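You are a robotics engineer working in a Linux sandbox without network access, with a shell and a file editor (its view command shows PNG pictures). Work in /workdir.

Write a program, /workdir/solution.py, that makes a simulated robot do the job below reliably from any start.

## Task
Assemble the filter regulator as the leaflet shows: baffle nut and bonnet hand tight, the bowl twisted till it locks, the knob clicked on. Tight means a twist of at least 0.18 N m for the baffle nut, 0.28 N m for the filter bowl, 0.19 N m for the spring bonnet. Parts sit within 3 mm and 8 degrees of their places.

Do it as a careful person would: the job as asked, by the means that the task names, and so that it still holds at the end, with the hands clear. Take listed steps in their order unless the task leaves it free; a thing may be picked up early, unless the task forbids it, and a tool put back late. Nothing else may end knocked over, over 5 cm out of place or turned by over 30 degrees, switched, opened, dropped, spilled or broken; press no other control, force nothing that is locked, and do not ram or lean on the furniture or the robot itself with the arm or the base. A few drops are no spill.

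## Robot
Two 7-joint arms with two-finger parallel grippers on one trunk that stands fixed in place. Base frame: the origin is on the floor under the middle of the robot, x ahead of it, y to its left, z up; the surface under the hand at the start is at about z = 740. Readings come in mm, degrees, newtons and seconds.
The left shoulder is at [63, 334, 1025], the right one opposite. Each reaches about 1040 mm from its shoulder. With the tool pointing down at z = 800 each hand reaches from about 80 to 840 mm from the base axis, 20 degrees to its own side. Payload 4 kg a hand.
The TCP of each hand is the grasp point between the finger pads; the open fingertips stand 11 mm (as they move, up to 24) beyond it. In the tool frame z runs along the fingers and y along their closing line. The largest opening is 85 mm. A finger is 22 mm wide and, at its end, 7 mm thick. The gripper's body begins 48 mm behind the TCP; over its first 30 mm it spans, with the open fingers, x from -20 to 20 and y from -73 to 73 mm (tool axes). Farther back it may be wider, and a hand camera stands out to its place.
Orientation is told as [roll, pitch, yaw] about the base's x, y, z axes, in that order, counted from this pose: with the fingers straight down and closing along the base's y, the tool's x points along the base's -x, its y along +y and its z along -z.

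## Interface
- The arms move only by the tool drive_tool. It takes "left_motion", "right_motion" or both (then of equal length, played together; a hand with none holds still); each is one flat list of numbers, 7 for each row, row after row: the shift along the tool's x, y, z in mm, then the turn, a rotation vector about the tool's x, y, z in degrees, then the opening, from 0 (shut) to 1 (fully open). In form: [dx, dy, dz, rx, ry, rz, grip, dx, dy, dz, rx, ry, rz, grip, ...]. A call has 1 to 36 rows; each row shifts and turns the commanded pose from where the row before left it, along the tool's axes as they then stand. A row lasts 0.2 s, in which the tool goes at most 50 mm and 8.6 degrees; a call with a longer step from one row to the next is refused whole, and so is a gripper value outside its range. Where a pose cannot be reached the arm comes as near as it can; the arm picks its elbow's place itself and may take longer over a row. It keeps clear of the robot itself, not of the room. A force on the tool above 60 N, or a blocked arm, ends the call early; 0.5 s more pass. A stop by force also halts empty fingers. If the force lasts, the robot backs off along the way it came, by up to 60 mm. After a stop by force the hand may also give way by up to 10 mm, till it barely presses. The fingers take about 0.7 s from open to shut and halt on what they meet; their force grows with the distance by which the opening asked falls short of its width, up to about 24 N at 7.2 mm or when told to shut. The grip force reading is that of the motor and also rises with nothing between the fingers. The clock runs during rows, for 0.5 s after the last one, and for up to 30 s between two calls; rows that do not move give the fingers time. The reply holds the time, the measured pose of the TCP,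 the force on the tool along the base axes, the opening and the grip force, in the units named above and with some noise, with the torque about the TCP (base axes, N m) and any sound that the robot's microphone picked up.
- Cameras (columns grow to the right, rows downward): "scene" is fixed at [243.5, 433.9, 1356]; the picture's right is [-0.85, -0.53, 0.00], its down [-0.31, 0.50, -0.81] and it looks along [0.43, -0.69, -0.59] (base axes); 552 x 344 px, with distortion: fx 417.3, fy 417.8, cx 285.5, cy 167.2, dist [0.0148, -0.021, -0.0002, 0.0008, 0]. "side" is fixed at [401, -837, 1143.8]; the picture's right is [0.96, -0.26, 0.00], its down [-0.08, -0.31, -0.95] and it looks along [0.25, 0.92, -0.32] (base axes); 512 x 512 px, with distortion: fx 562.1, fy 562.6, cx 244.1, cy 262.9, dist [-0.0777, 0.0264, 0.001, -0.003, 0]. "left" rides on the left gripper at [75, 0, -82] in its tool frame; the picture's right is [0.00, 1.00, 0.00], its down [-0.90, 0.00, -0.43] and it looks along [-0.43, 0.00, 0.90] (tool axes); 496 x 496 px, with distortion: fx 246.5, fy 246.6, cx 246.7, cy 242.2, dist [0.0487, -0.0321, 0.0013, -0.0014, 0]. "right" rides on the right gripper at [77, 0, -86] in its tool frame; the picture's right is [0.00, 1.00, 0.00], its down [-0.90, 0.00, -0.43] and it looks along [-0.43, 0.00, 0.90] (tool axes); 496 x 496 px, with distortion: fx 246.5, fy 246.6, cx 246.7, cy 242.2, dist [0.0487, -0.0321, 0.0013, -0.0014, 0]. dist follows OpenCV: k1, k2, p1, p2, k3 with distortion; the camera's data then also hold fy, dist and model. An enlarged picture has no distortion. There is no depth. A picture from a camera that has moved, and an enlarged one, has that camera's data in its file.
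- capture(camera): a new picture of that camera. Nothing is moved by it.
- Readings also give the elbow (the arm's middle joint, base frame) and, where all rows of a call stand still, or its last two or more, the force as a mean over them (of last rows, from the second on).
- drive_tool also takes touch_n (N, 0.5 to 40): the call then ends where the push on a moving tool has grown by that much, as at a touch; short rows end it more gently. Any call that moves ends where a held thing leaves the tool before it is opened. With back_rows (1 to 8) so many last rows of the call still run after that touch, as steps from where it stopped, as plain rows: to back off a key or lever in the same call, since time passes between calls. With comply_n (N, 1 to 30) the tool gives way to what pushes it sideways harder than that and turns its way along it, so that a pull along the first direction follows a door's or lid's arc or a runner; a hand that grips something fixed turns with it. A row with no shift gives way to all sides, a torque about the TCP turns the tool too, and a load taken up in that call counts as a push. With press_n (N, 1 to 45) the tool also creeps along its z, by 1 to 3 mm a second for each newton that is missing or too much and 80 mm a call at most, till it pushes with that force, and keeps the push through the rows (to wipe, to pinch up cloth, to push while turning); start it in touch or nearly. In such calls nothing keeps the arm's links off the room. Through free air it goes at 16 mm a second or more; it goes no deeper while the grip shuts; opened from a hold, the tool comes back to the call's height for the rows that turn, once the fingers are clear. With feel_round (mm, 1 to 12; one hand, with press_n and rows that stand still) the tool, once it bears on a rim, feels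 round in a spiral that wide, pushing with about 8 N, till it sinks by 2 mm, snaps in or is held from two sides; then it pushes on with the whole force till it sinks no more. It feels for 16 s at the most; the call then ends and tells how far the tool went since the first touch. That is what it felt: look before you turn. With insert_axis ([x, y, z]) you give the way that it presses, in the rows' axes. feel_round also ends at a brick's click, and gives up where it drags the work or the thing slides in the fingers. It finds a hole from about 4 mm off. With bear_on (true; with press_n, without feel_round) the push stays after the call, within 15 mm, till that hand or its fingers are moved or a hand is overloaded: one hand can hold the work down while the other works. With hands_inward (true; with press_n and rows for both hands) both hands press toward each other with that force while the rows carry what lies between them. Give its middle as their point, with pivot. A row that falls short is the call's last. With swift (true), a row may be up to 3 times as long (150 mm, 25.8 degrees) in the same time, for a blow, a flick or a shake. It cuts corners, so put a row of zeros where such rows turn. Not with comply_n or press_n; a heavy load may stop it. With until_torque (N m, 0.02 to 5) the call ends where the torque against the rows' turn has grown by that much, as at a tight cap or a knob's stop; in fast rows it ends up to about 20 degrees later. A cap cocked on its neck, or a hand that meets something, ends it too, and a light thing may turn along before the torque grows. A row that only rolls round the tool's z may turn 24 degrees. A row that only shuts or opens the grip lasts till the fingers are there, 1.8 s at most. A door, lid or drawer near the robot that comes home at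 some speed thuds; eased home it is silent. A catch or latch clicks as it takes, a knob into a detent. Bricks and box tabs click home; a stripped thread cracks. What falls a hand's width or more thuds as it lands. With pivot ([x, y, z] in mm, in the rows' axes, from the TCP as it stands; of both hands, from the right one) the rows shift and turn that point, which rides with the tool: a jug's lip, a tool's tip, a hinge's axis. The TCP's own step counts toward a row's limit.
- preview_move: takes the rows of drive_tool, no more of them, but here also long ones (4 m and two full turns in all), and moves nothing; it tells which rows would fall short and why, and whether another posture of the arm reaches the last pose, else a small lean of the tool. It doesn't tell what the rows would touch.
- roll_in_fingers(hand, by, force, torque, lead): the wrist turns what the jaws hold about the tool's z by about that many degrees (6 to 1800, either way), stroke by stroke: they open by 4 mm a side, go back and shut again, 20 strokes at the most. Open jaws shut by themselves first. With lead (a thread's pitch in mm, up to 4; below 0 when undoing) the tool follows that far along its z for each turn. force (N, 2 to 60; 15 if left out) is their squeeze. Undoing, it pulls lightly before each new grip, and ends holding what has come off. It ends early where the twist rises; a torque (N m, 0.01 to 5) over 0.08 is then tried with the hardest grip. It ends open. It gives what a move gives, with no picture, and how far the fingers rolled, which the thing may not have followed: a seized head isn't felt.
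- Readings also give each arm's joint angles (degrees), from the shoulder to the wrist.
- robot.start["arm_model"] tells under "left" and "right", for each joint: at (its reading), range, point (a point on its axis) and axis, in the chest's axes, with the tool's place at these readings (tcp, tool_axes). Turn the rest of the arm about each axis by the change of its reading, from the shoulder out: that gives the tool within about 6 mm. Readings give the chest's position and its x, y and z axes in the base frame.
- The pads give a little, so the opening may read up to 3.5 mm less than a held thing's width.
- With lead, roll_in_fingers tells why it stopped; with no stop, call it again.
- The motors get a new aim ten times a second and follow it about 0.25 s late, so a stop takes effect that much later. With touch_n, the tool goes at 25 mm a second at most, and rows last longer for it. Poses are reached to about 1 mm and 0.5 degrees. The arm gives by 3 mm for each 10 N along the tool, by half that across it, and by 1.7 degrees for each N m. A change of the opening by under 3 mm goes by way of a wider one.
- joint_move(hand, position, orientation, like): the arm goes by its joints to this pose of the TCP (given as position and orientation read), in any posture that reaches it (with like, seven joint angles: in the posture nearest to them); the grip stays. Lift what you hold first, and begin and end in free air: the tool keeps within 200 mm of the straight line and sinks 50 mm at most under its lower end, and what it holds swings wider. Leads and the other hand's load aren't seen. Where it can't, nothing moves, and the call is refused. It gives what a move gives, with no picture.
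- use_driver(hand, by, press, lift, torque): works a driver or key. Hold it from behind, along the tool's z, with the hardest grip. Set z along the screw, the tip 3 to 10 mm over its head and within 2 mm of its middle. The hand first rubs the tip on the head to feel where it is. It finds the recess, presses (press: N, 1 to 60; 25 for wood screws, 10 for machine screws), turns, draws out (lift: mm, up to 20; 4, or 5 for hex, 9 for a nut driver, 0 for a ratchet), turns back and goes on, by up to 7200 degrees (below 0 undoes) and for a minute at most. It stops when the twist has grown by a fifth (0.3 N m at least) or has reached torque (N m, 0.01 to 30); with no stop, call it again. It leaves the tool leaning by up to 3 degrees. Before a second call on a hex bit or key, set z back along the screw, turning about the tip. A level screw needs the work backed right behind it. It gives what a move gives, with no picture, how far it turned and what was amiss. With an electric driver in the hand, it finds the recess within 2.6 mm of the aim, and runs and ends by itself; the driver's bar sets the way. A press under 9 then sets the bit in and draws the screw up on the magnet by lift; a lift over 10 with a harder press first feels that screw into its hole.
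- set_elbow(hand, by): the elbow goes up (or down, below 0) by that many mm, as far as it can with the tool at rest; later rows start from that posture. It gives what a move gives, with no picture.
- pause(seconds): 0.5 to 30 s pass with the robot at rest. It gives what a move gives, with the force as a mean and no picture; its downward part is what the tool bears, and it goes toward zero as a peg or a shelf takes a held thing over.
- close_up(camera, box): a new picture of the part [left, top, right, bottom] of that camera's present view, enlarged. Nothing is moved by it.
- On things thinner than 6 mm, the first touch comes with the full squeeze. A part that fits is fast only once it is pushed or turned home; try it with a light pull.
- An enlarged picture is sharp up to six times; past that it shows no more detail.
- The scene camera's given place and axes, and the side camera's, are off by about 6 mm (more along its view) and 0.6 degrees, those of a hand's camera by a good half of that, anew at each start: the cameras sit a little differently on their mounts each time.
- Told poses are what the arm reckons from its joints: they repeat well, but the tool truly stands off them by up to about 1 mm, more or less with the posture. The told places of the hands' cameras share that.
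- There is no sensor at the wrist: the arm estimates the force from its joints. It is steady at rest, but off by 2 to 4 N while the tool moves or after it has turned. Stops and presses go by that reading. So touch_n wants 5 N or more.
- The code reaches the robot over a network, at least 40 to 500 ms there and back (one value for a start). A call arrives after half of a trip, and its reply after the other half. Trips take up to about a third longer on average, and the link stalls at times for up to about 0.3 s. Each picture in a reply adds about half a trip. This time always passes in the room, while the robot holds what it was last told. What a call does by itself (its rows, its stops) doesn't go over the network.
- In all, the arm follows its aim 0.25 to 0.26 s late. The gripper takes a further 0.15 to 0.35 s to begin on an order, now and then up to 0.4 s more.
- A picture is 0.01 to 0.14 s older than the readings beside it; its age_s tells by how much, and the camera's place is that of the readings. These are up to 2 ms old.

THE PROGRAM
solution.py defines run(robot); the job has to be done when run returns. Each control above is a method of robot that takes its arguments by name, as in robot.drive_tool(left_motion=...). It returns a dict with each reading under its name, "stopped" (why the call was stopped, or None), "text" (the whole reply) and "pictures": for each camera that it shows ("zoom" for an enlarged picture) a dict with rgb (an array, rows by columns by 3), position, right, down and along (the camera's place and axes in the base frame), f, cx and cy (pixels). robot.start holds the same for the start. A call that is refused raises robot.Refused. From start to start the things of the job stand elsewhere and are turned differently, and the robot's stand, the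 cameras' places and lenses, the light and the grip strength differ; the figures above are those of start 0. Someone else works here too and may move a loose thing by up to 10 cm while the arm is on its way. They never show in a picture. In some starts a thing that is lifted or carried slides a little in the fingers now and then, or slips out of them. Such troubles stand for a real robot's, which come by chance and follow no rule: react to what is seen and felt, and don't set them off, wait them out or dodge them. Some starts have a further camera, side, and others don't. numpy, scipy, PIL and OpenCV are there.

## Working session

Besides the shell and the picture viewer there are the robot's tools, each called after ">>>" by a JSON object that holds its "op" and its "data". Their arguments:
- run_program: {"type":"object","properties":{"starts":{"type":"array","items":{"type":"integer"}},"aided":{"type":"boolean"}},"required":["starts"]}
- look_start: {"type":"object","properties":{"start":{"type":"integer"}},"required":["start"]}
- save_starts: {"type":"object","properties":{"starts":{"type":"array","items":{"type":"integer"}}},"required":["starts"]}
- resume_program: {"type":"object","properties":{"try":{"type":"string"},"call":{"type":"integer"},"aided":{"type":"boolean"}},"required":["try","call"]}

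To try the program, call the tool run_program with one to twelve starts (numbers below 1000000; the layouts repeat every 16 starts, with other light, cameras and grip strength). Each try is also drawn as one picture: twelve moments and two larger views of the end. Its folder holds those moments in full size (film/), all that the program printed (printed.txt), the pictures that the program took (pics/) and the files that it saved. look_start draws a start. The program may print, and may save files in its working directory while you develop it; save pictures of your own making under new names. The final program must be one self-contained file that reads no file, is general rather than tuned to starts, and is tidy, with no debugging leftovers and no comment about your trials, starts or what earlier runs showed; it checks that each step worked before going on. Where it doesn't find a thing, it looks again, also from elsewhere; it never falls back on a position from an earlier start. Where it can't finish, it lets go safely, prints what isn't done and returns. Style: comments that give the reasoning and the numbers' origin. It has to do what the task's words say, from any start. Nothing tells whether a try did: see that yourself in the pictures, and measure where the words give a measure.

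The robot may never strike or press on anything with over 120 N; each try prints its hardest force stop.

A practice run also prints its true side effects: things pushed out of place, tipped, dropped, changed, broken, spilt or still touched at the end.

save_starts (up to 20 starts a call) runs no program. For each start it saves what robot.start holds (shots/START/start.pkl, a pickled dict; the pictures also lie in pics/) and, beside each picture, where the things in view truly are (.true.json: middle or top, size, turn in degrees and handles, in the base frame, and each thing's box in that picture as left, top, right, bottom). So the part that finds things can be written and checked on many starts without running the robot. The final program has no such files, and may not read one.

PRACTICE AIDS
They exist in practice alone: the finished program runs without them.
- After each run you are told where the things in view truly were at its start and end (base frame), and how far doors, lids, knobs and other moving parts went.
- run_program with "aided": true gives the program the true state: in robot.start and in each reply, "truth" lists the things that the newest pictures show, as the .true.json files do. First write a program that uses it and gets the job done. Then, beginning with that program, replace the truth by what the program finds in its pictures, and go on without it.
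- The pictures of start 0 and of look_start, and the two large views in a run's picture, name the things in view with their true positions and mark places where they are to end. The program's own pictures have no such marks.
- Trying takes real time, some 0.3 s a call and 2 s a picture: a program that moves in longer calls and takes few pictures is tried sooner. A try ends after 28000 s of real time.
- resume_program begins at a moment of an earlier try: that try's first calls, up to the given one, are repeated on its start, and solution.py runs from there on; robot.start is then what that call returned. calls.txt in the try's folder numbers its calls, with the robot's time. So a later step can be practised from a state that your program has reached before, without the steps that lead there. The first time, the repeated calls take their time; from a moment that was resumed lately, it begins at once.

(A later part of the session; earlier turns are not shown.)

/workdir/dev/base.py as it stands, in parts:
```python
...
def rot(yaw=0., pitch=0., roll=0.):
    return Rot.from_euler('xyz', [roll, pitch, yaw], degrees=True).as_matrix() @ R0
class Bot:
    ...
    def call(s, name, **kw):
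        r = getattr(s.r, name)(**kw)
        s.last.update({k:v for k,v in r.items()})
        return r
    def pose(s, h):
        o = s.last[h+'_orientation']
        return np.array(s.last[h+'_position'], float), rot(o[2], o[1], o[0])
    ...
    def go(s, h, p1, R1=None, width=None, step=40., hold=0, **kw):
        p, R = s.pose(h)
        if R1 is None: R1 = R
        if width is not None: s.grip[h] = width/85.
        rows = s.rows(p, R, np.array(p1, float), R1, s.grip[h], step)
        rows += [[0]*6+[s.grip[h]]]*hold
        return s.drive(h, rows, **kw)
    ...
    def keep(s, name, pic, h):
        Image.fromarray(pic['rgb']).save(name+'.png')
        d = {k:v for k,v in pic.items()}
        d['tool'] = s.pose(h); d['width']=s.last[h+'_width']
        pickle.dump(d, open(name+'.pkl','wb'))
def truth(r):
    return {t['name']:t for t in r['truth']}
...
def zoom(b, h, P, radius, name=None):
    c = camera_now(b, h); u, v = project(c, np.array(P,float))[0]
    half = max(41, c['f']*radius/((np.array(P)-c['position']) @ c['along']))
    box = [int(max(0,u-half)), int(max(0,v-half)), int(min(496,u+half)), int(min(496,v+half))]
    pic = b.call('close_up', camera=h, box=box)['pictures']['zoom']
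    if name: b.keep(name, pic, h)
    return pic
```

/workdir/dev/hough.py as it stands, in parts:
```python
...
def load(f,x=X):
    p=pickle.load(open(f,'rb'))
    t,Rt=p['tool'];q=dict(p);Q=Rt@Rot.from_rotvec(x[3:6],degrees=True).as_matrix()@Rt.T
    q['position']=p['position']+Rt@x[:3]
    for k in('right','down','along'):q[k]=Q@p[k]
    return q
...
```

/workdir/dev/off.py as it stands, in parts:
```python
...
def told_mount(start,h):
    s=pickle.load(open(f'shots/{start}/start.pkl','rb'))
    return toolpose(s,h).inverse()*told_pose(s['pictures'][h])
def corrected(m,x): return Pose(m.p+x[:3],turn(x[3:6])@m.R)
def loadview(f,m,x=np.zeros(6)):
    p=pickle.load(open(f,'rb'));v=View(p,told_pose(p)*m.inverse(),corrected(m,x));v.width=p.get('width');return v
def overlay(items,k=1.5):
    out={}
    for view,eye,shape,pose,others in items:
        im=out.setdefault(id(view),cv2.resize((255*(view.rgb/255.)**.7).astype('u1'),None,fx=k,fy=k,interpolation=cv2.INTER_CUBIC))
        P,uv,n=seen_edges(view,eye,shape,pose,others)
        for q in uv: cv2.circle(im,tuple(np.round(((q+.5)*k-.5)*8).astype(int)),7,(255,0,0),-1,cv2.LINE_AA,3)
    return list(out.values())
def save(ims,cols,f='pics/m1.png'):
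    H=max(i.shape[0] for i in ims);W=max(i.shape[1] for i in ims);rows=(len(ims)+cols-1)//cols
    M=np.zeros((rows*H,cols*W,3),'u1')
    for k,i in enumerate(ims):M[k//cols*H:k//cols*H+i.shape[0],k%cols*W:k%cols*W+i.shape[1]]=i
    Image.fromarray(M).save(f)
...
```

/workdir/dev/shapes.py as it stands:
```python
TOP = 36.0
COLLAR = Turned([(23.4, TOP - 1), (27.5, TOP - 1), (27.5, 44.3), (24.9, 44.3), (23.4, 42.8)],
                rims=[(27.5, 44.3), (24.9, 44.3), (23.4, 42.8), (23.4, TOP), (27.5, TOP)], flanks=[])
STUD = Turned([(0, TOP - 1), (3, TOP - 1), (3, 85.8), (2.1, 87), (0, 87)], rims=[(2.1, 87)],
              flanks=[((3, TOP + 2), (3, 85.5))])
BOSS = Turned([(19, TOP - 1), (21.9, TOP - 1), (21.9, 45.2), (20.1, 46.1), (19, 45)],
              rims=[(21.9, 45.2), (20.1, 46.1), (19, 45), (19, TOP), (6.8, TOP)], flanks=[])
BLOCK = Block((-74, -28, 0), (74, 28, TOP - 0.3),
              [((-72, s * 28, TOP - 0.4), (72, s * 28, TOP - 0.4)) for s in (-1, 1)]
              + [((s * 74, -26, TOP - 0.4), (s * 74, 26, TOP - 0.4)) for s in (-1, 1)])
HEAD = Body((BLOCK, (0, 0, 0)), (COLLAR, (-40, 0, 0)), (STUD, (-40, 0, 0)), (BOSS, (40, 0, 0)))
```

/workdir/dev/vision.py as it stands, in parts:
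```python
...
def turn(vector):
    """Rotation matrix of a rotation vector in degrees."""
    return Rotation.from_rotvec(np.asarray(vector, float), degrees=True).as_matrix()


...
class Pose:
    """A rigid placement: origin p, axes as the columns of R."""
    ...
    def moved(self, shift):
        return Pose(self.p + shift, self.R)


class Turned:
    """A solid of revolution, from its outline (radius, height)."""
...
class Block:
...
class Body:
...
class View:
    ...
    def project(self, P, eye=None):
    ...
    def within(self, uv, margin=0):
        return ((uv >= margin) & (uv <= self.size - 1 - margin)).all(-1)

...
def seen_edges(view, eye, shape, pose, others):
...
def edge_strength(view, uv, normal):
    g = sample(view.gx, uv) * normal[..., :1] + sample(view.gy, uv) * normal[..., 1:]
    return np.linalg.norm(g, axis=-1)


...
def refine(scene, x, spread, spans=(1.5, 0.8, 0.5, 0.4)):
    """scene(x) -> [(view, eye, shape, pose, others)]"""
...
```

View /workdir/pics/m1.png

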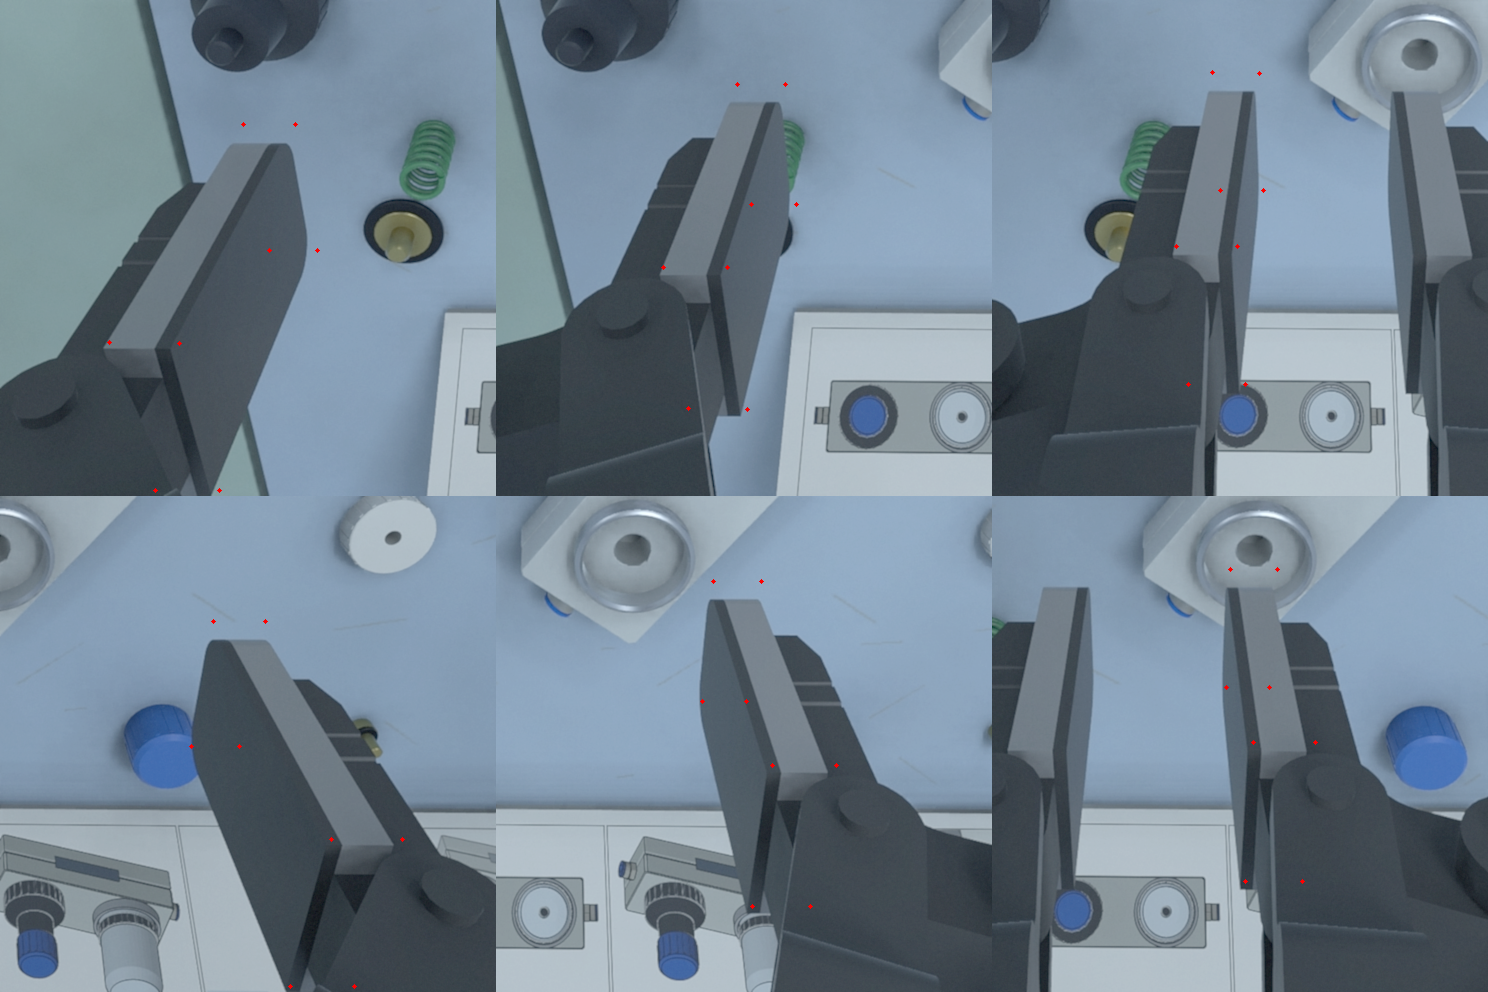

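```bash
cd /workdir; cat > /tmp/cal3.py <<'E'
import sys;sys.path.insert(0,'dev')
from off import *
R='runs/005_start2/';m=told_mount(2,'right');y=np.load('/tmp/y2.npy')
for w in(85,50,20):
  V={s:loadview(R+f'right_fing{w}_{s}.pkl',m,y) for s in(-1,1)};W=V[1].width
  tip=11+np.sqrt(57.15**2-(W/2-4.9)**2)-43
  # x: y offset, outer y, seam y, far inner y, base z, tip-silhouette z, tip z, x offset
  def scene(x):
    out=[]
    for s,v in V.items():
        L=lambda a,b,d:(v,v.eye,Block([0,0,0],[0,0,0],[(a,b)]),v.tool*Pose(np.array(d)+[x[7],x[0],0]),[])
        h=W/2
        out+=[L((11,s*h,tip-37),(11,s*h,tip-7),(0,s*x[1],0)),L((11,s*h,tip-37),(11,s*h,tip-7),(0,s*x[2],0)),L((-11,s*h,tip-30),(-11,s*h,tip-7),(0,s*x[3],0)),L((11,s*h,tip-37),(11,s*h,tip-7),(0,s*x[3],0)),
          L((11,s*(h+2),tip),(11,s*(h+6),tip),(0,0,x[4])),L((11,s*(h+1),tip),(11,s*(h+6),tip),(0,0,x[5])),L((-5,s*h,tip),(5,s*h,tip),(0,s*x[3],x[6]))]
    return out
  x,q=refine(scene,[-1.1,7,1.5,0,-38,-3.5,0,0],[3]*8,spans=(.8,.6,.4,.3));print(w,W,round(tip,2),x.round(2),q)
  if w==85:ims=overlay(scene(x),1.5)
save(ims,2)
E
python3 /tmp/cal3.py
cat > dev/t4.py <<'E'
def run(robot):
    b = Bot(robot); T = truth(robot.start)
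    H=np.array(T['regulator head']['centre']); a=np.radians(T['regulator head']['yaw']); u=np.array([np.cos(a),np.sin(a),0])
    pickle.dump(T,open('truth.pkl','wb'))
    for h,sg in (('right',-1),('left',1)):
        p0,_=b.pose(h); o='left' if h=='right' else 'right'
        b.go(o,[400,-sg*450,1000],rot(0))
        for k,(d,yaw,pitch,roll) in enumerate([((-30,0,980),0,0,0),((-30,0,870),0,0,0),((-30,0,870),-90,0,0),((-30,0,870),-175,0,0),((-30,0,980),-175,0,0),((-30,0,980),-90,0,0)]):
            b.go(h,[H[0]+d[0],H[1]+d[1],d[2]],rot(yaw,pitch,roll),hold=2)
            zoom(b,h,H,90,f'{h}_head{k}')
        b.go(h,[H[0]-60,H[1]+sg*60,980],rot(0),hold=2)
        p,R=b.pose(h)
        b.keep(f'{h}_full', b.call('capture',camera=h)['pictures'][h], h)
        for s in (-1,1): zoom(b,h,p+R@[0,s*42.5,0],30,f'{h}_fing_{s}')
E
cat dev/base.py dev/t4.py > solution.py
```

```text
85 85.1 11.0 [ -0.78   7.01   1.9    0.34 -37.61  -3.28   0.05  -0.62] 0.9421157684630739
50 50.5 21.4 [-7.700e-01  6.680e+00  1.570e+00  2.000e-02 -3.801e+01 -3.840e+00
 -3.400e-01 -5.300e-01] 0.9940239043824701
20 20.5 24.9 [-7.700e-01  6.650e+00  1.530e+00 -1.000e-02 -3.814e+01 -3.900e+00
 -5.200e-01 -6.500e-01] 0.998
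```

View /workdir/pics/m1.png

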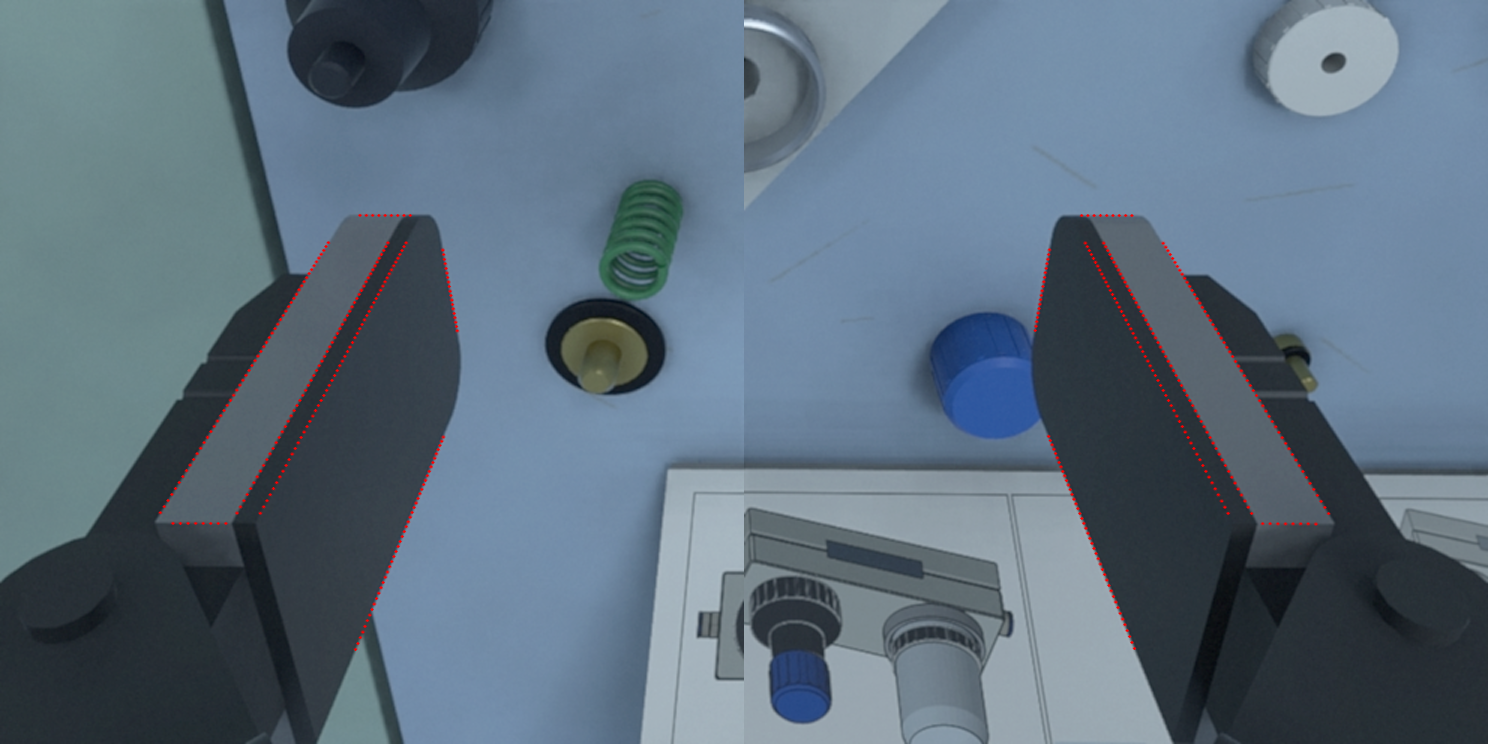

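>>> {"op": "run_program", "data": {"starts": [1,5], "aided": true}}

```text
start 1: the program ran to its end; ended at 41 s after 34 calls; force stops 0; side effects: none; picture: runs/006_start1/film.png
truly, at the start (base frame, mm): regulator head middle [657.0, 36.0, 783.0], turned -21.0 degrees; swirl ring middle [504.0, -64.0, 746.0], turned 33.0 degrees; filter element middle [701.0, 228.0, 756.0], turned -69.0 degrees; valve poppet middle [611.0, -50.0, 749.0], turned 146.0 degrees; diaphragm middle [725.0, -212.0, 748.0], turned 7.0 degrees; range spring middle [614.0, -88.0, 756.0], turned -46.0 degrees; baffle nut middle [516.0, 47.0, 745.0], turned -130.0 degrees; filter bowl middle [562.0, 235.0, 781.0], turned 126.0 degrees; spring bonnet middle [712.0, -86.0, 765.0], turned 149.0 degrees; setting knob middle [636.0, -247.0, 751.0], turned 136.0 degrees; coil spring middle [538.0, 350.0, 747.0], turned 120.0 degrees; cylinder cap middle [614.0, 316.0, 744.0], turned -55.0 degrees; coil spring middle [542.0, 400.0, 747.0], turned 50.0 degrees; cylinder cap middle [610.0, 388.0, 744.0], turned -90.0 degrees; coil spring middle [538.0, 450.0, 747.0], turned -20.0 degrees; cylinder cap middle [692.0, 316.0, 744.0], turned 15.0 degrees
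truly, at the end (base frame, mm): regulator head middle [657.0, 36.0, 783.0], turned -21.0 degrees; swirl ring middle [504.0, -64.0, 746.0], turned 33.0 degrees; filter element middle [701.0, 228.0, 756.0], turned -69.0 degrees; valve poppet middle [611.0, -50.0, 749.0], turned 146.0 degrees; diaphragm middle [725.0, -212.0, 748.0], turned 7.0 degrees; range spring middle [614.0, -88.0, 756.0], turned -46.0 degrees; baffle nut middle [516.0, 47.0, 745.0], turned -130.0 degrees; filter bowl middle [562.0, 235.0, 781.0], turned 126.0 degrees; spring bonnet middle [712.0, -86.0, 765.0], turned 149.0 degrees; setting knob middle [636.0, -247.0, 751.0], turned 136.0 degrees; switching valve middle [545.0, -498.0, 773.0], turned -90.0 degrees; switching valve middle [545.0, -562.0, 773.0], turned -90.0 degrees; cylinder cap middle [614.0, 316.0, 744.0], turned -55.0 degrees; cylinder cap middle [692.0, 316.0, 744.0], turned 15.0 degrees; switching valve middle [633.0, -498.0, 773.0], turned -90.0 degrees; seal plate middle [520.0, -656.0, 752.0], turned -90.0 degrees

start 5: the program ran to its end; ended at 52 s after 34 calls; force stops 0; side effects: none; picture: runs/006_start5/film.png
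truly, at the start (base frame, mm): regulator head middle [657.0, 9.0, 783.0], turned -87.0 degrees; swirl ring middle [609.0, 138.0, 746.0], turned 47.0 degrees; filter element middle [622.0, 254.0, 756.0], turned -154.0 degrees; valve poppet middle [759.0, 92.0, 749.0], turned 70.0 degrees; diaphragm middle [547.0, 43.0, 748.0], turned -104.0 degrees; range spring middle [514.0, -133.0, 756.0], turned -36.0 degrees; baffle nut middle [725.0, 266.0, 745.0], turned -46.0 degrees; filter bowl middle [531.0, 174.0, 781.0], turned -157.0 degrees; spring bonnet middle [665.0, -174.0, 765.0], turned 7.0 degrees; setting knob middle [538.0, -24.0, 751.0], turned -17.0 degrees; coil spring middle [538.0, 400.0, 747.0], turned 120.0 degrees; cylinder cap middle [614.0, 366.0, 744.0], turned -55.0 degrees; coil spring middle [542.0, 450.0, 747.0], turned 50.0 degrees; cylinder cap middle [610.0, 438.0, 744.0], turned -90.0 degrees; cylinder cap middle [692.0, 366.0, 744.0], turned 15.0 degrees; coil spring middle [538.0, 500.0, 747.0], turned -20.0 degrees
truly, at the end (base frame, mm): regulator head middle [657.0, 9.0, 783.0], turned -87.0 degrees; swirl ring middle [609.0, 138.0, 746.0], turned 47.0 degrees; filter element middle [622.0, 254.0, 756.0], turned -154.0 degrees; valve poppet middle [759.0, 92.0, 749.0], turned 70.0 degrees; diaphragm middle [547.0, 43.0, 748.0], turned -104.0 degrees; range spring middle [514.0, -133.0, 756.0], turned -36.0 degrees; baffle nut middle [725.0, 266.0, 745.0], turned -46.0 degrees; filter bowl middle [531.0, 174.0, 781.0], turned -157.0 degrees; spring bonnet middle [665.0, -174.0, 765.0], turned 7.0 degrees; setting knob middle [538.0, -24.0, 751.0], turned -17.0 degrees; switching valve middle [545.0, -448.0, 773.0], turned -90.0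 degrees; switching valve middle [545.0, -512.0, 773.0], turned -90.0 degrees; seal plate middle [520.0, -606.0, 752.0], turned -90.0 degrees; regulator leaflet middle [896.0, 60.0, 873.0], turned -91.0 degrees; switching valve middle [633.0, -448.0, 773.0], turned -90.0 degrees; switching valve middle [633.0, -512.0, 773.0], turned -90.0 degrees
```

```bash
cd /workdir; cat >> dev/shapes.py <<'E'


def tip_reach(width):
    return 11 + 0.96 * (np.sqrt(57.15 ** 2 - (width / 2 - 4.9) ** 2) - 43)


def fingers(width):
    h, tip = width / 2 + (0.3 if width > 84 else 0.0), tip_reach(width)
    pieces = []
    for s in (-1, 1):
        lines = [((11, s * (h + d), tip - 36), (11, s * (h + d), tip - 7)) for d in (1.55, 6.65)]
        lines += [((-11, s * h, tip - 30), (-11, s * h, tip - 7)), ((-5, s * h, tip), (5, s * h, tip)),
                  ((11, s * (h + 2), tip - 37.6), (11, s * (h + 6), tip - 37.6)),
                  ((11, s * (h + 1), tip - 3.35), (11, s * (h + 6), tip - 3.35))]
        pieces += [(Block((-11, s * h, tip - 37.6), (11, s * (h + 6.65), tip), lines), (0, 0, 0)),
                   (Block((-7, s * (h + 6), tip - 60), (7, s * (h + 13), tip - 9)), (0, 0, 0)),
                   (Block((-19, s * (h + 2), tip - 90), (13, s * (h + 25), tip - 41)), (0, 0, 0))]
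    return Body(*pieces)
E
cat >> dev/vision.py <<'E'


def search(view, shape, pose, others, shifts, eye=None):
    """Mean edge response for each of the shifts (world axes) of the shape."""
    eye = eye or view.eye
    P, _, normal = seen_edges(view, eye, shape, pose, others)
    if len(P) < 20:
        return np.zeros(len(shifts))
    pick = np.linspace(0, len(P) - 1, min(len(P), 300)).astype(int)
    P, normal = pose.out(P[pick]), normal[pick]
    scores = []
    for chunk in np.array_split(shifts, len(shifts) // 500 + 1):
        uv = view.project(P + chunk[:, None], eye)
        strength = edge_strength(view, uv, normal[None]) * view.within(uv)
        scores.append(np.tanh(strength / (8 * view.grain)).mean(1))
    return np.concatenate(scores)


def grid(step, *reach):
    axes = [np.arange(-np.ceil(r / step), np.ceil(r / step) + 1) * step for r in reach]
    return np.stack(np.meshgrid(*axes, indexing="ij"), -1).reshape(-1, len(reach))
E
cat > /tmp/cal4.py <<'E'
import sys,time;sys.path.insert(0,'dev')
from off import *
np.set_printoptions(suppress=True,linewidth=150)
for st in(1,5):
  for h in('right','left'):
    R=f'runs/006_start{st}/';m=told_mount(st,h);T=pickle.load(open(R+'truth.pkl','rb'))['regulator head']
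    v=loadview(R+f'{h}_full.pkl',m);F=fingers(85.2)
    g=grid(.7,5,5,14)*[1,1,1.5];sh=g@v.eye.R.T
    t=time.time();sc=search(v,F,v.tool,[],sh);k=sc.argmax();x=np.r_[-v.tool.R.T@sh[k],0,0,0];print(st,h,'coarse',x.round(1),sc.max().round(2),np.sort(sc)[::-1][[10,100,1000]].round(2),round(time.time()-t,2))
    FV=[loadview(R+f'{h}_fing_{s}.pkl',m) for s in(-1,1)]
    x,q=refine(lambda x:[(v,v.tool*corrected(m,x),F,v.tool,[]) for v in FV],x,[3,3,3,.01,.01,.01],spans=(1,.6,.4,.3));print('  fingers',x.round(2),round(q,2))
    V=[loadview(R+f'{h}_head{k}.pkl',m,x) for k in range(6)]
    H0=Pose([*T['centre'][:2],740],turn([0,0,T['yaw']]));Hs=[]
    for v in V:
        sh=np.c_[grid(.4,5,5),np.zeros(27*27)];H=H0.moved(sh[search(v,HEAD,H0,[],sh).argmax()])
        d,q=refine(lambda d:[(v,v.eye,HEAD,Pose(H.p+d[:3],turn([0,0,d[3]])@H.R),[])],np.zeros(4),[3]*4);Hs.append(H.p+d[:3]);print('   view',(H.p+d[:3]-H0.p).round(2),d[3].round(2),round(q,2))
    def scene(y,f=True):
        H=Pose(H0.p+y[6:9],turn([0,0,y[9]])@H0.R)
        return [(v,v.tool*corrected(m,y),HEAD,H,[]) for v in V]+[(v,v.tool*corrected(m,y),F,v.tool*Pose([y[10],y[11],0],turn([0,0,y[12]])),[]) for v in FV]
    y,q=refine(scene,np.r_[x,np.mean(Hs,0)-H0.p,0,0,0,0],[3]*13,spans=(3,2,1.5,1,.7,.5,.4,.3));print('  joint',y.round(2),round(q,2))
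    for v in V:
        it=[s for s in scene(y) if s[0] is v][0]
        d,q=refine(lambda d:[(v,it[1],HEAD,it[3].moved(d),[])],np.zeros(3),[3]*3);print('     ',d.round(2),round(q,2),end='')
    print()
E
python3 /tmp/cal4.py
```

```text
1 right coarse [-0.1 -0.  -4.7  0.   0.   0. ] 0.99 [0.97 0.8  0.63] 0.14
  fingers [-0.26 -0.1  -4.77  0.   -0.   -0.  ] 0.86
   view [-1.53  0.04 -0.36] -0.03 0.73
   view [-0.55  0.01 -0.48] -0.08 0.71
   view [0.56 2.43 0.05] 0.03 0.69
   view [3.11 1.2  0.45] -0.1 0.76
   view [4.05 0.97 0.21] -0.05 0.8
   view [0.48 3.46 0.03] 0.02 0.7
  joint [-2.03 -0.62 -4.63 -0.06 -0.02 -0.68  1.15  0.91 -0.13  0.67 -1.8   0.57 -0.41] 0.49
      [-0.85  0.18 -0.36] 0.73      [ 0.1   0.02 -0.4 ] 0.69      [-0.02  0.06  0.14] 0.69      [ 0.21 -0.06  0.53] 0.8      [ 1.13 -0.4   0.15] 0.78      [-0.    1.08  0.09] 0.7
1 left coarse [ 1.4 -0.  -2.8  0.   0.   0. ] 0.99 [0.96 0.81 0.65] 0.12
  fingers [ 1.05  0.01 -2.08  0.02  0.   -0.  ] 0.92
   view [ 1.55 -0.86  1.01] 0.34 0.65
   view [ 1.03 -1.4   0.74] 0.33 0.65
   view [ 0.63 -1.82  0.98] 0.26 0.57
   view [ 0.71 -1.7   1.12] 0.26 0.59
   view [ 0.71 -1.77  1.08] 0.26 0.57
   view [ 0.72 -1.78  1.05] 0.26 0.57
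  joint [ 0.57  6.54 -2.55  0.24  0.29  4.28  0.22 -3.69  0.56 -3.98  0.16  0.31  4.2 ] 0.64
      [-0.01  0.01  0.07] 0.66      [ 0.06 -0.   -0.17] 0.66      [-0.01 -0.02 -0.02] 0.6      [-0.01  0.08  0.1 ] 0.59      [-0.01  0.    0.05] 0.58      [-0.   -0.    0.04] 0.59
5 right coarse [ 1.3 -0.7  0.6  0.   0.   0. ] 0.99 [0.96 0.81 0.63] 0.13
  fingers [ 0.91 -0.95  0.63 -0.    0.    0.01] 0.9
   view [-0.02 -0.3   1.32] 0.32 0.75
   view [-0.66 -0.19  1.22] 0.28 0.68
   view [ 0.44 -0.48  1.22] 0.36 0.67
   view [ 0.26 -1.62  0.91] 0.25 0.68
   view [-0.03 -2.17  0.68] 0.25 0.7
   view [ 0.95 -1.12  1.25] 0.33 0.71
  joint [-0.23  0.09  0.15  0.2   0.25  0.81 -0.1  -1.44  0.98 -0.46 -0.84 -0.53  0.28] 0.65
      [ 0.05 -0.31  0.12] 0.75      [-0.17  0.13  0.21] 0.7      [-0.09  0.1   0.03] 0.68      [-0.1   0.07  0.11] 0.72      [ 0.07 -0.09 -0.03] 0.72      [ 0.03 -0.03 -0.01] 0.72
5 left coarse [-0.2 -1.4 -1.2  0.   0.   0. ] 1.0 [0.97 0.8  0.64] 0.13
  fingers [ 0.09 -1.68 -1.25 -0.02  0.    0.  ] 0.96
   view [-0.32 -1.53  0.88] -0.19 0.74
   view [-0.53 -0.98  0.38] -0.11 0.66
   view [-1.51 -0.2   0.72] -0.24 0.68
   view [-1.53 -0.25  0.74] -0.25 0.69
   view [-1.58 -0.2   0.78] -0.26 0.68
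   view [-1.56 -0.2   0.76] -0.28 0.68
  joint [-1.09 -8.52 -1.38 -0.22  0.16 -5.51 -0.49  2.98  0.55  5.19 -0.52  0.92 -5.29] 0.72
      [-0.02 -0.01  0.09] 0.75      [ 0.13  0.06 -0.28] 0.69      [0.01 0.02 0.02] 0.7      [-0.01 -0.03  0.05] 0.71      [-0.05  0.02  0.07] 0.71      [-0.05  0.02  0.1 ] 0.71
```

```bash
cd /workdir; cat >> dev/shapes.py <<'E'


RING = Turned([(3.5, 0), (15, 0), (15, 8.5), (8.3, 8.5), (8.3, 11.5), (6.8, 13), (3.5, 13)],
              rims=[(15, 8.5), (8.3, 11.5), (6.8, 13), (3.5, 13), (8.3, 8.5)], flanks=[])
ELEMENT = Turned([(8.9, 0), (12.9, 0), (12.9, 32), (8.9, 32)], rims=[(12.9, 0), (12.9, 31.8), (8.9, 32)],
                 flanks=[((12.9, 0), (12.9, 32))])
NUT = Turned([(3.3, 0), (17, 0), (17, 10), (3.3, 10)], rims=[(17, 0), (17, 10), (3.3, 10)], flanks=[])
BOWL = Body((Turned([(22.8, 8.5), (24, 8.5), (24, 18), (22.8, 19)], rims=[(24, 8.5), (24, 18), (22.8, 19), (22.8, 8.5)],
                    flanks=[((24, 8.5), (24, 18))]), (0, 0, 0)),
            (Turned([(0, 73), (4.5, 73), (4.5, 82), (0, 82)]), (0, 0, 0)),
            (Turned([(0, 0), (23, 0), (23, 58), (0, 58)], rims=[(23, 0)], flanks=[((23, 20), (23, 58))], solid=False), (0, 0, 0)))
POPPET = Turned([(0, 0), (6, 0), (6, 5.5), (5.6, 6.8), (3, 7.6), (3, 17.3), (2.3, 18), (0, 18)],
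                rims=[(6, 0), (5.9, 5.5), (3, 7.6), (3, 17.3), (2.3, 18)])
DIAPHRAGM = Turned([(0, 0), (18.5, 0), (18.5, 2), (13, 2), (13, 3.2), (5.5, 3.2), (5.5, 14.5), (4, 17), (0, 17)],
                   rims=[(18.5, 0), (18.5, 2), (13, 3.1), (4, 17)], flanks=[((5.5, 4), (5.5, 14.5))])
SPRING = Turned([(6.7, 0), (9.3, 0), (9.3, 31), (6.7, 31)], rims=[(9.3, 1.3), (9.3, 30.7), (6.7, 30.7)],
                flanks=[((9.2, 1), (9.2, 30))])
BONNET = Turned([(0, 0), (25, 0), (25, 13), (15, 22), (14, 40), (5, 40), (5, 50), (4, 51), (0, 51)])
KNOB = Turned([(0, 0), (16, 0), (16, 20), (14, 22), (0, 22)])
E
cat > /tmp/cal5.py <<'E'
import sys,time;sys.path.insert(0,'dev')
from off import *
np.set_printoptions(suppress=True,linewidth=150)
R='runs/004_start0/';m=told_mount(0,'right')
v=loadview(R+'full0.pkl',m);F=fingers(85.2)
g=grid(.7,5,5,14)*[1,1,1.5];sh=g@v.eye.R.T
sc=search(v,F,v.tool,[],sh);k=sc.argmax();x=np.r_[-v.tool.R.T@sh[k],0,0,0];print(x)
V=[loadview(R+f'{n}{k}.pkl',m) for n in('stud','boss') for k in range(4)]
def scene(y):
    return [(v,v.tool*corrected(m,y),HEAD,Pose([y[6],y[7],740],turn([0,0,y[8]])),[]) for v in V]
y,q=refine(scene,[-6.5,.14,3,-.16,.36,0,709,-194.5,71.7],[5]*9,spans=(2,1.5,1,.7,.5,.4,.3));print(y.round(2),q)
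D={'ring_s':(RING,559.8,-44.7),'element_f':(ELEMENT,726.3,15.9),'nut_b':(NUT,605.1,72.6),'knob_s':(KNOB,589.6,-251.2),'poppet_v':(POPPET,644.9,-79.9),'diaphragm_d':(DIAPHRAGM,603,-181.3),'bonnet_s':(BONNET,714.7,-334.9),'bowl_f':(BOWL,519.4,105.3),'spring_r':(SPRING,502.9,-199.7)}
ims=[]
for n,(S,a,b) in D.items():
    v=loadview(R+n+'.pkl',m,y);P=Pose([a,b,740]);sh=np.c_[grid(.3,3,3),np.zeros(21*21)];P=P.moved(sh[search(v,S,P,[],sh).argmax()])
    sc=lambda d:[(v,v.eye,S,P.moved(d),[])]
    d,q=refine(sc,np.zeros(3),[3]*3,spans=(.8,.5,.4,.3));print(n,(P.p+d).round(2),round(q,2))
    ims+=overlay(sc(d),1.2)
save(ims,3)
E
python3 /tmp/cal5.py
```

```text
[-5.59631074  0.70475084  1.98862575  0.          0.          0.        ]
[  -6.     -5.87    3.31   -0.01    0.07   -5.27  709.22 -194.41   77.11] 0.6290508517996669
ring_s [559.21 -44.43 739.75] 0.89
element_f [724.75  17.75 741.02] 0.82
nut_b [604.22  72.96 739.58] 0.84
knob_s [ 589.48 -250.95  739.5 ] 0.88
poppet_v [645.19 -79.64 738.56] 0.69
diaphragm_d [ 602.76 -181.11  739.85] 0.9
bonnet_s [ 713.95 -334.61  739.73] 0.68
bowl_f [519.59 105.77 740.8 ] 0.49
spring_r [ 502.13 -199.55  740.44] 0.81
```

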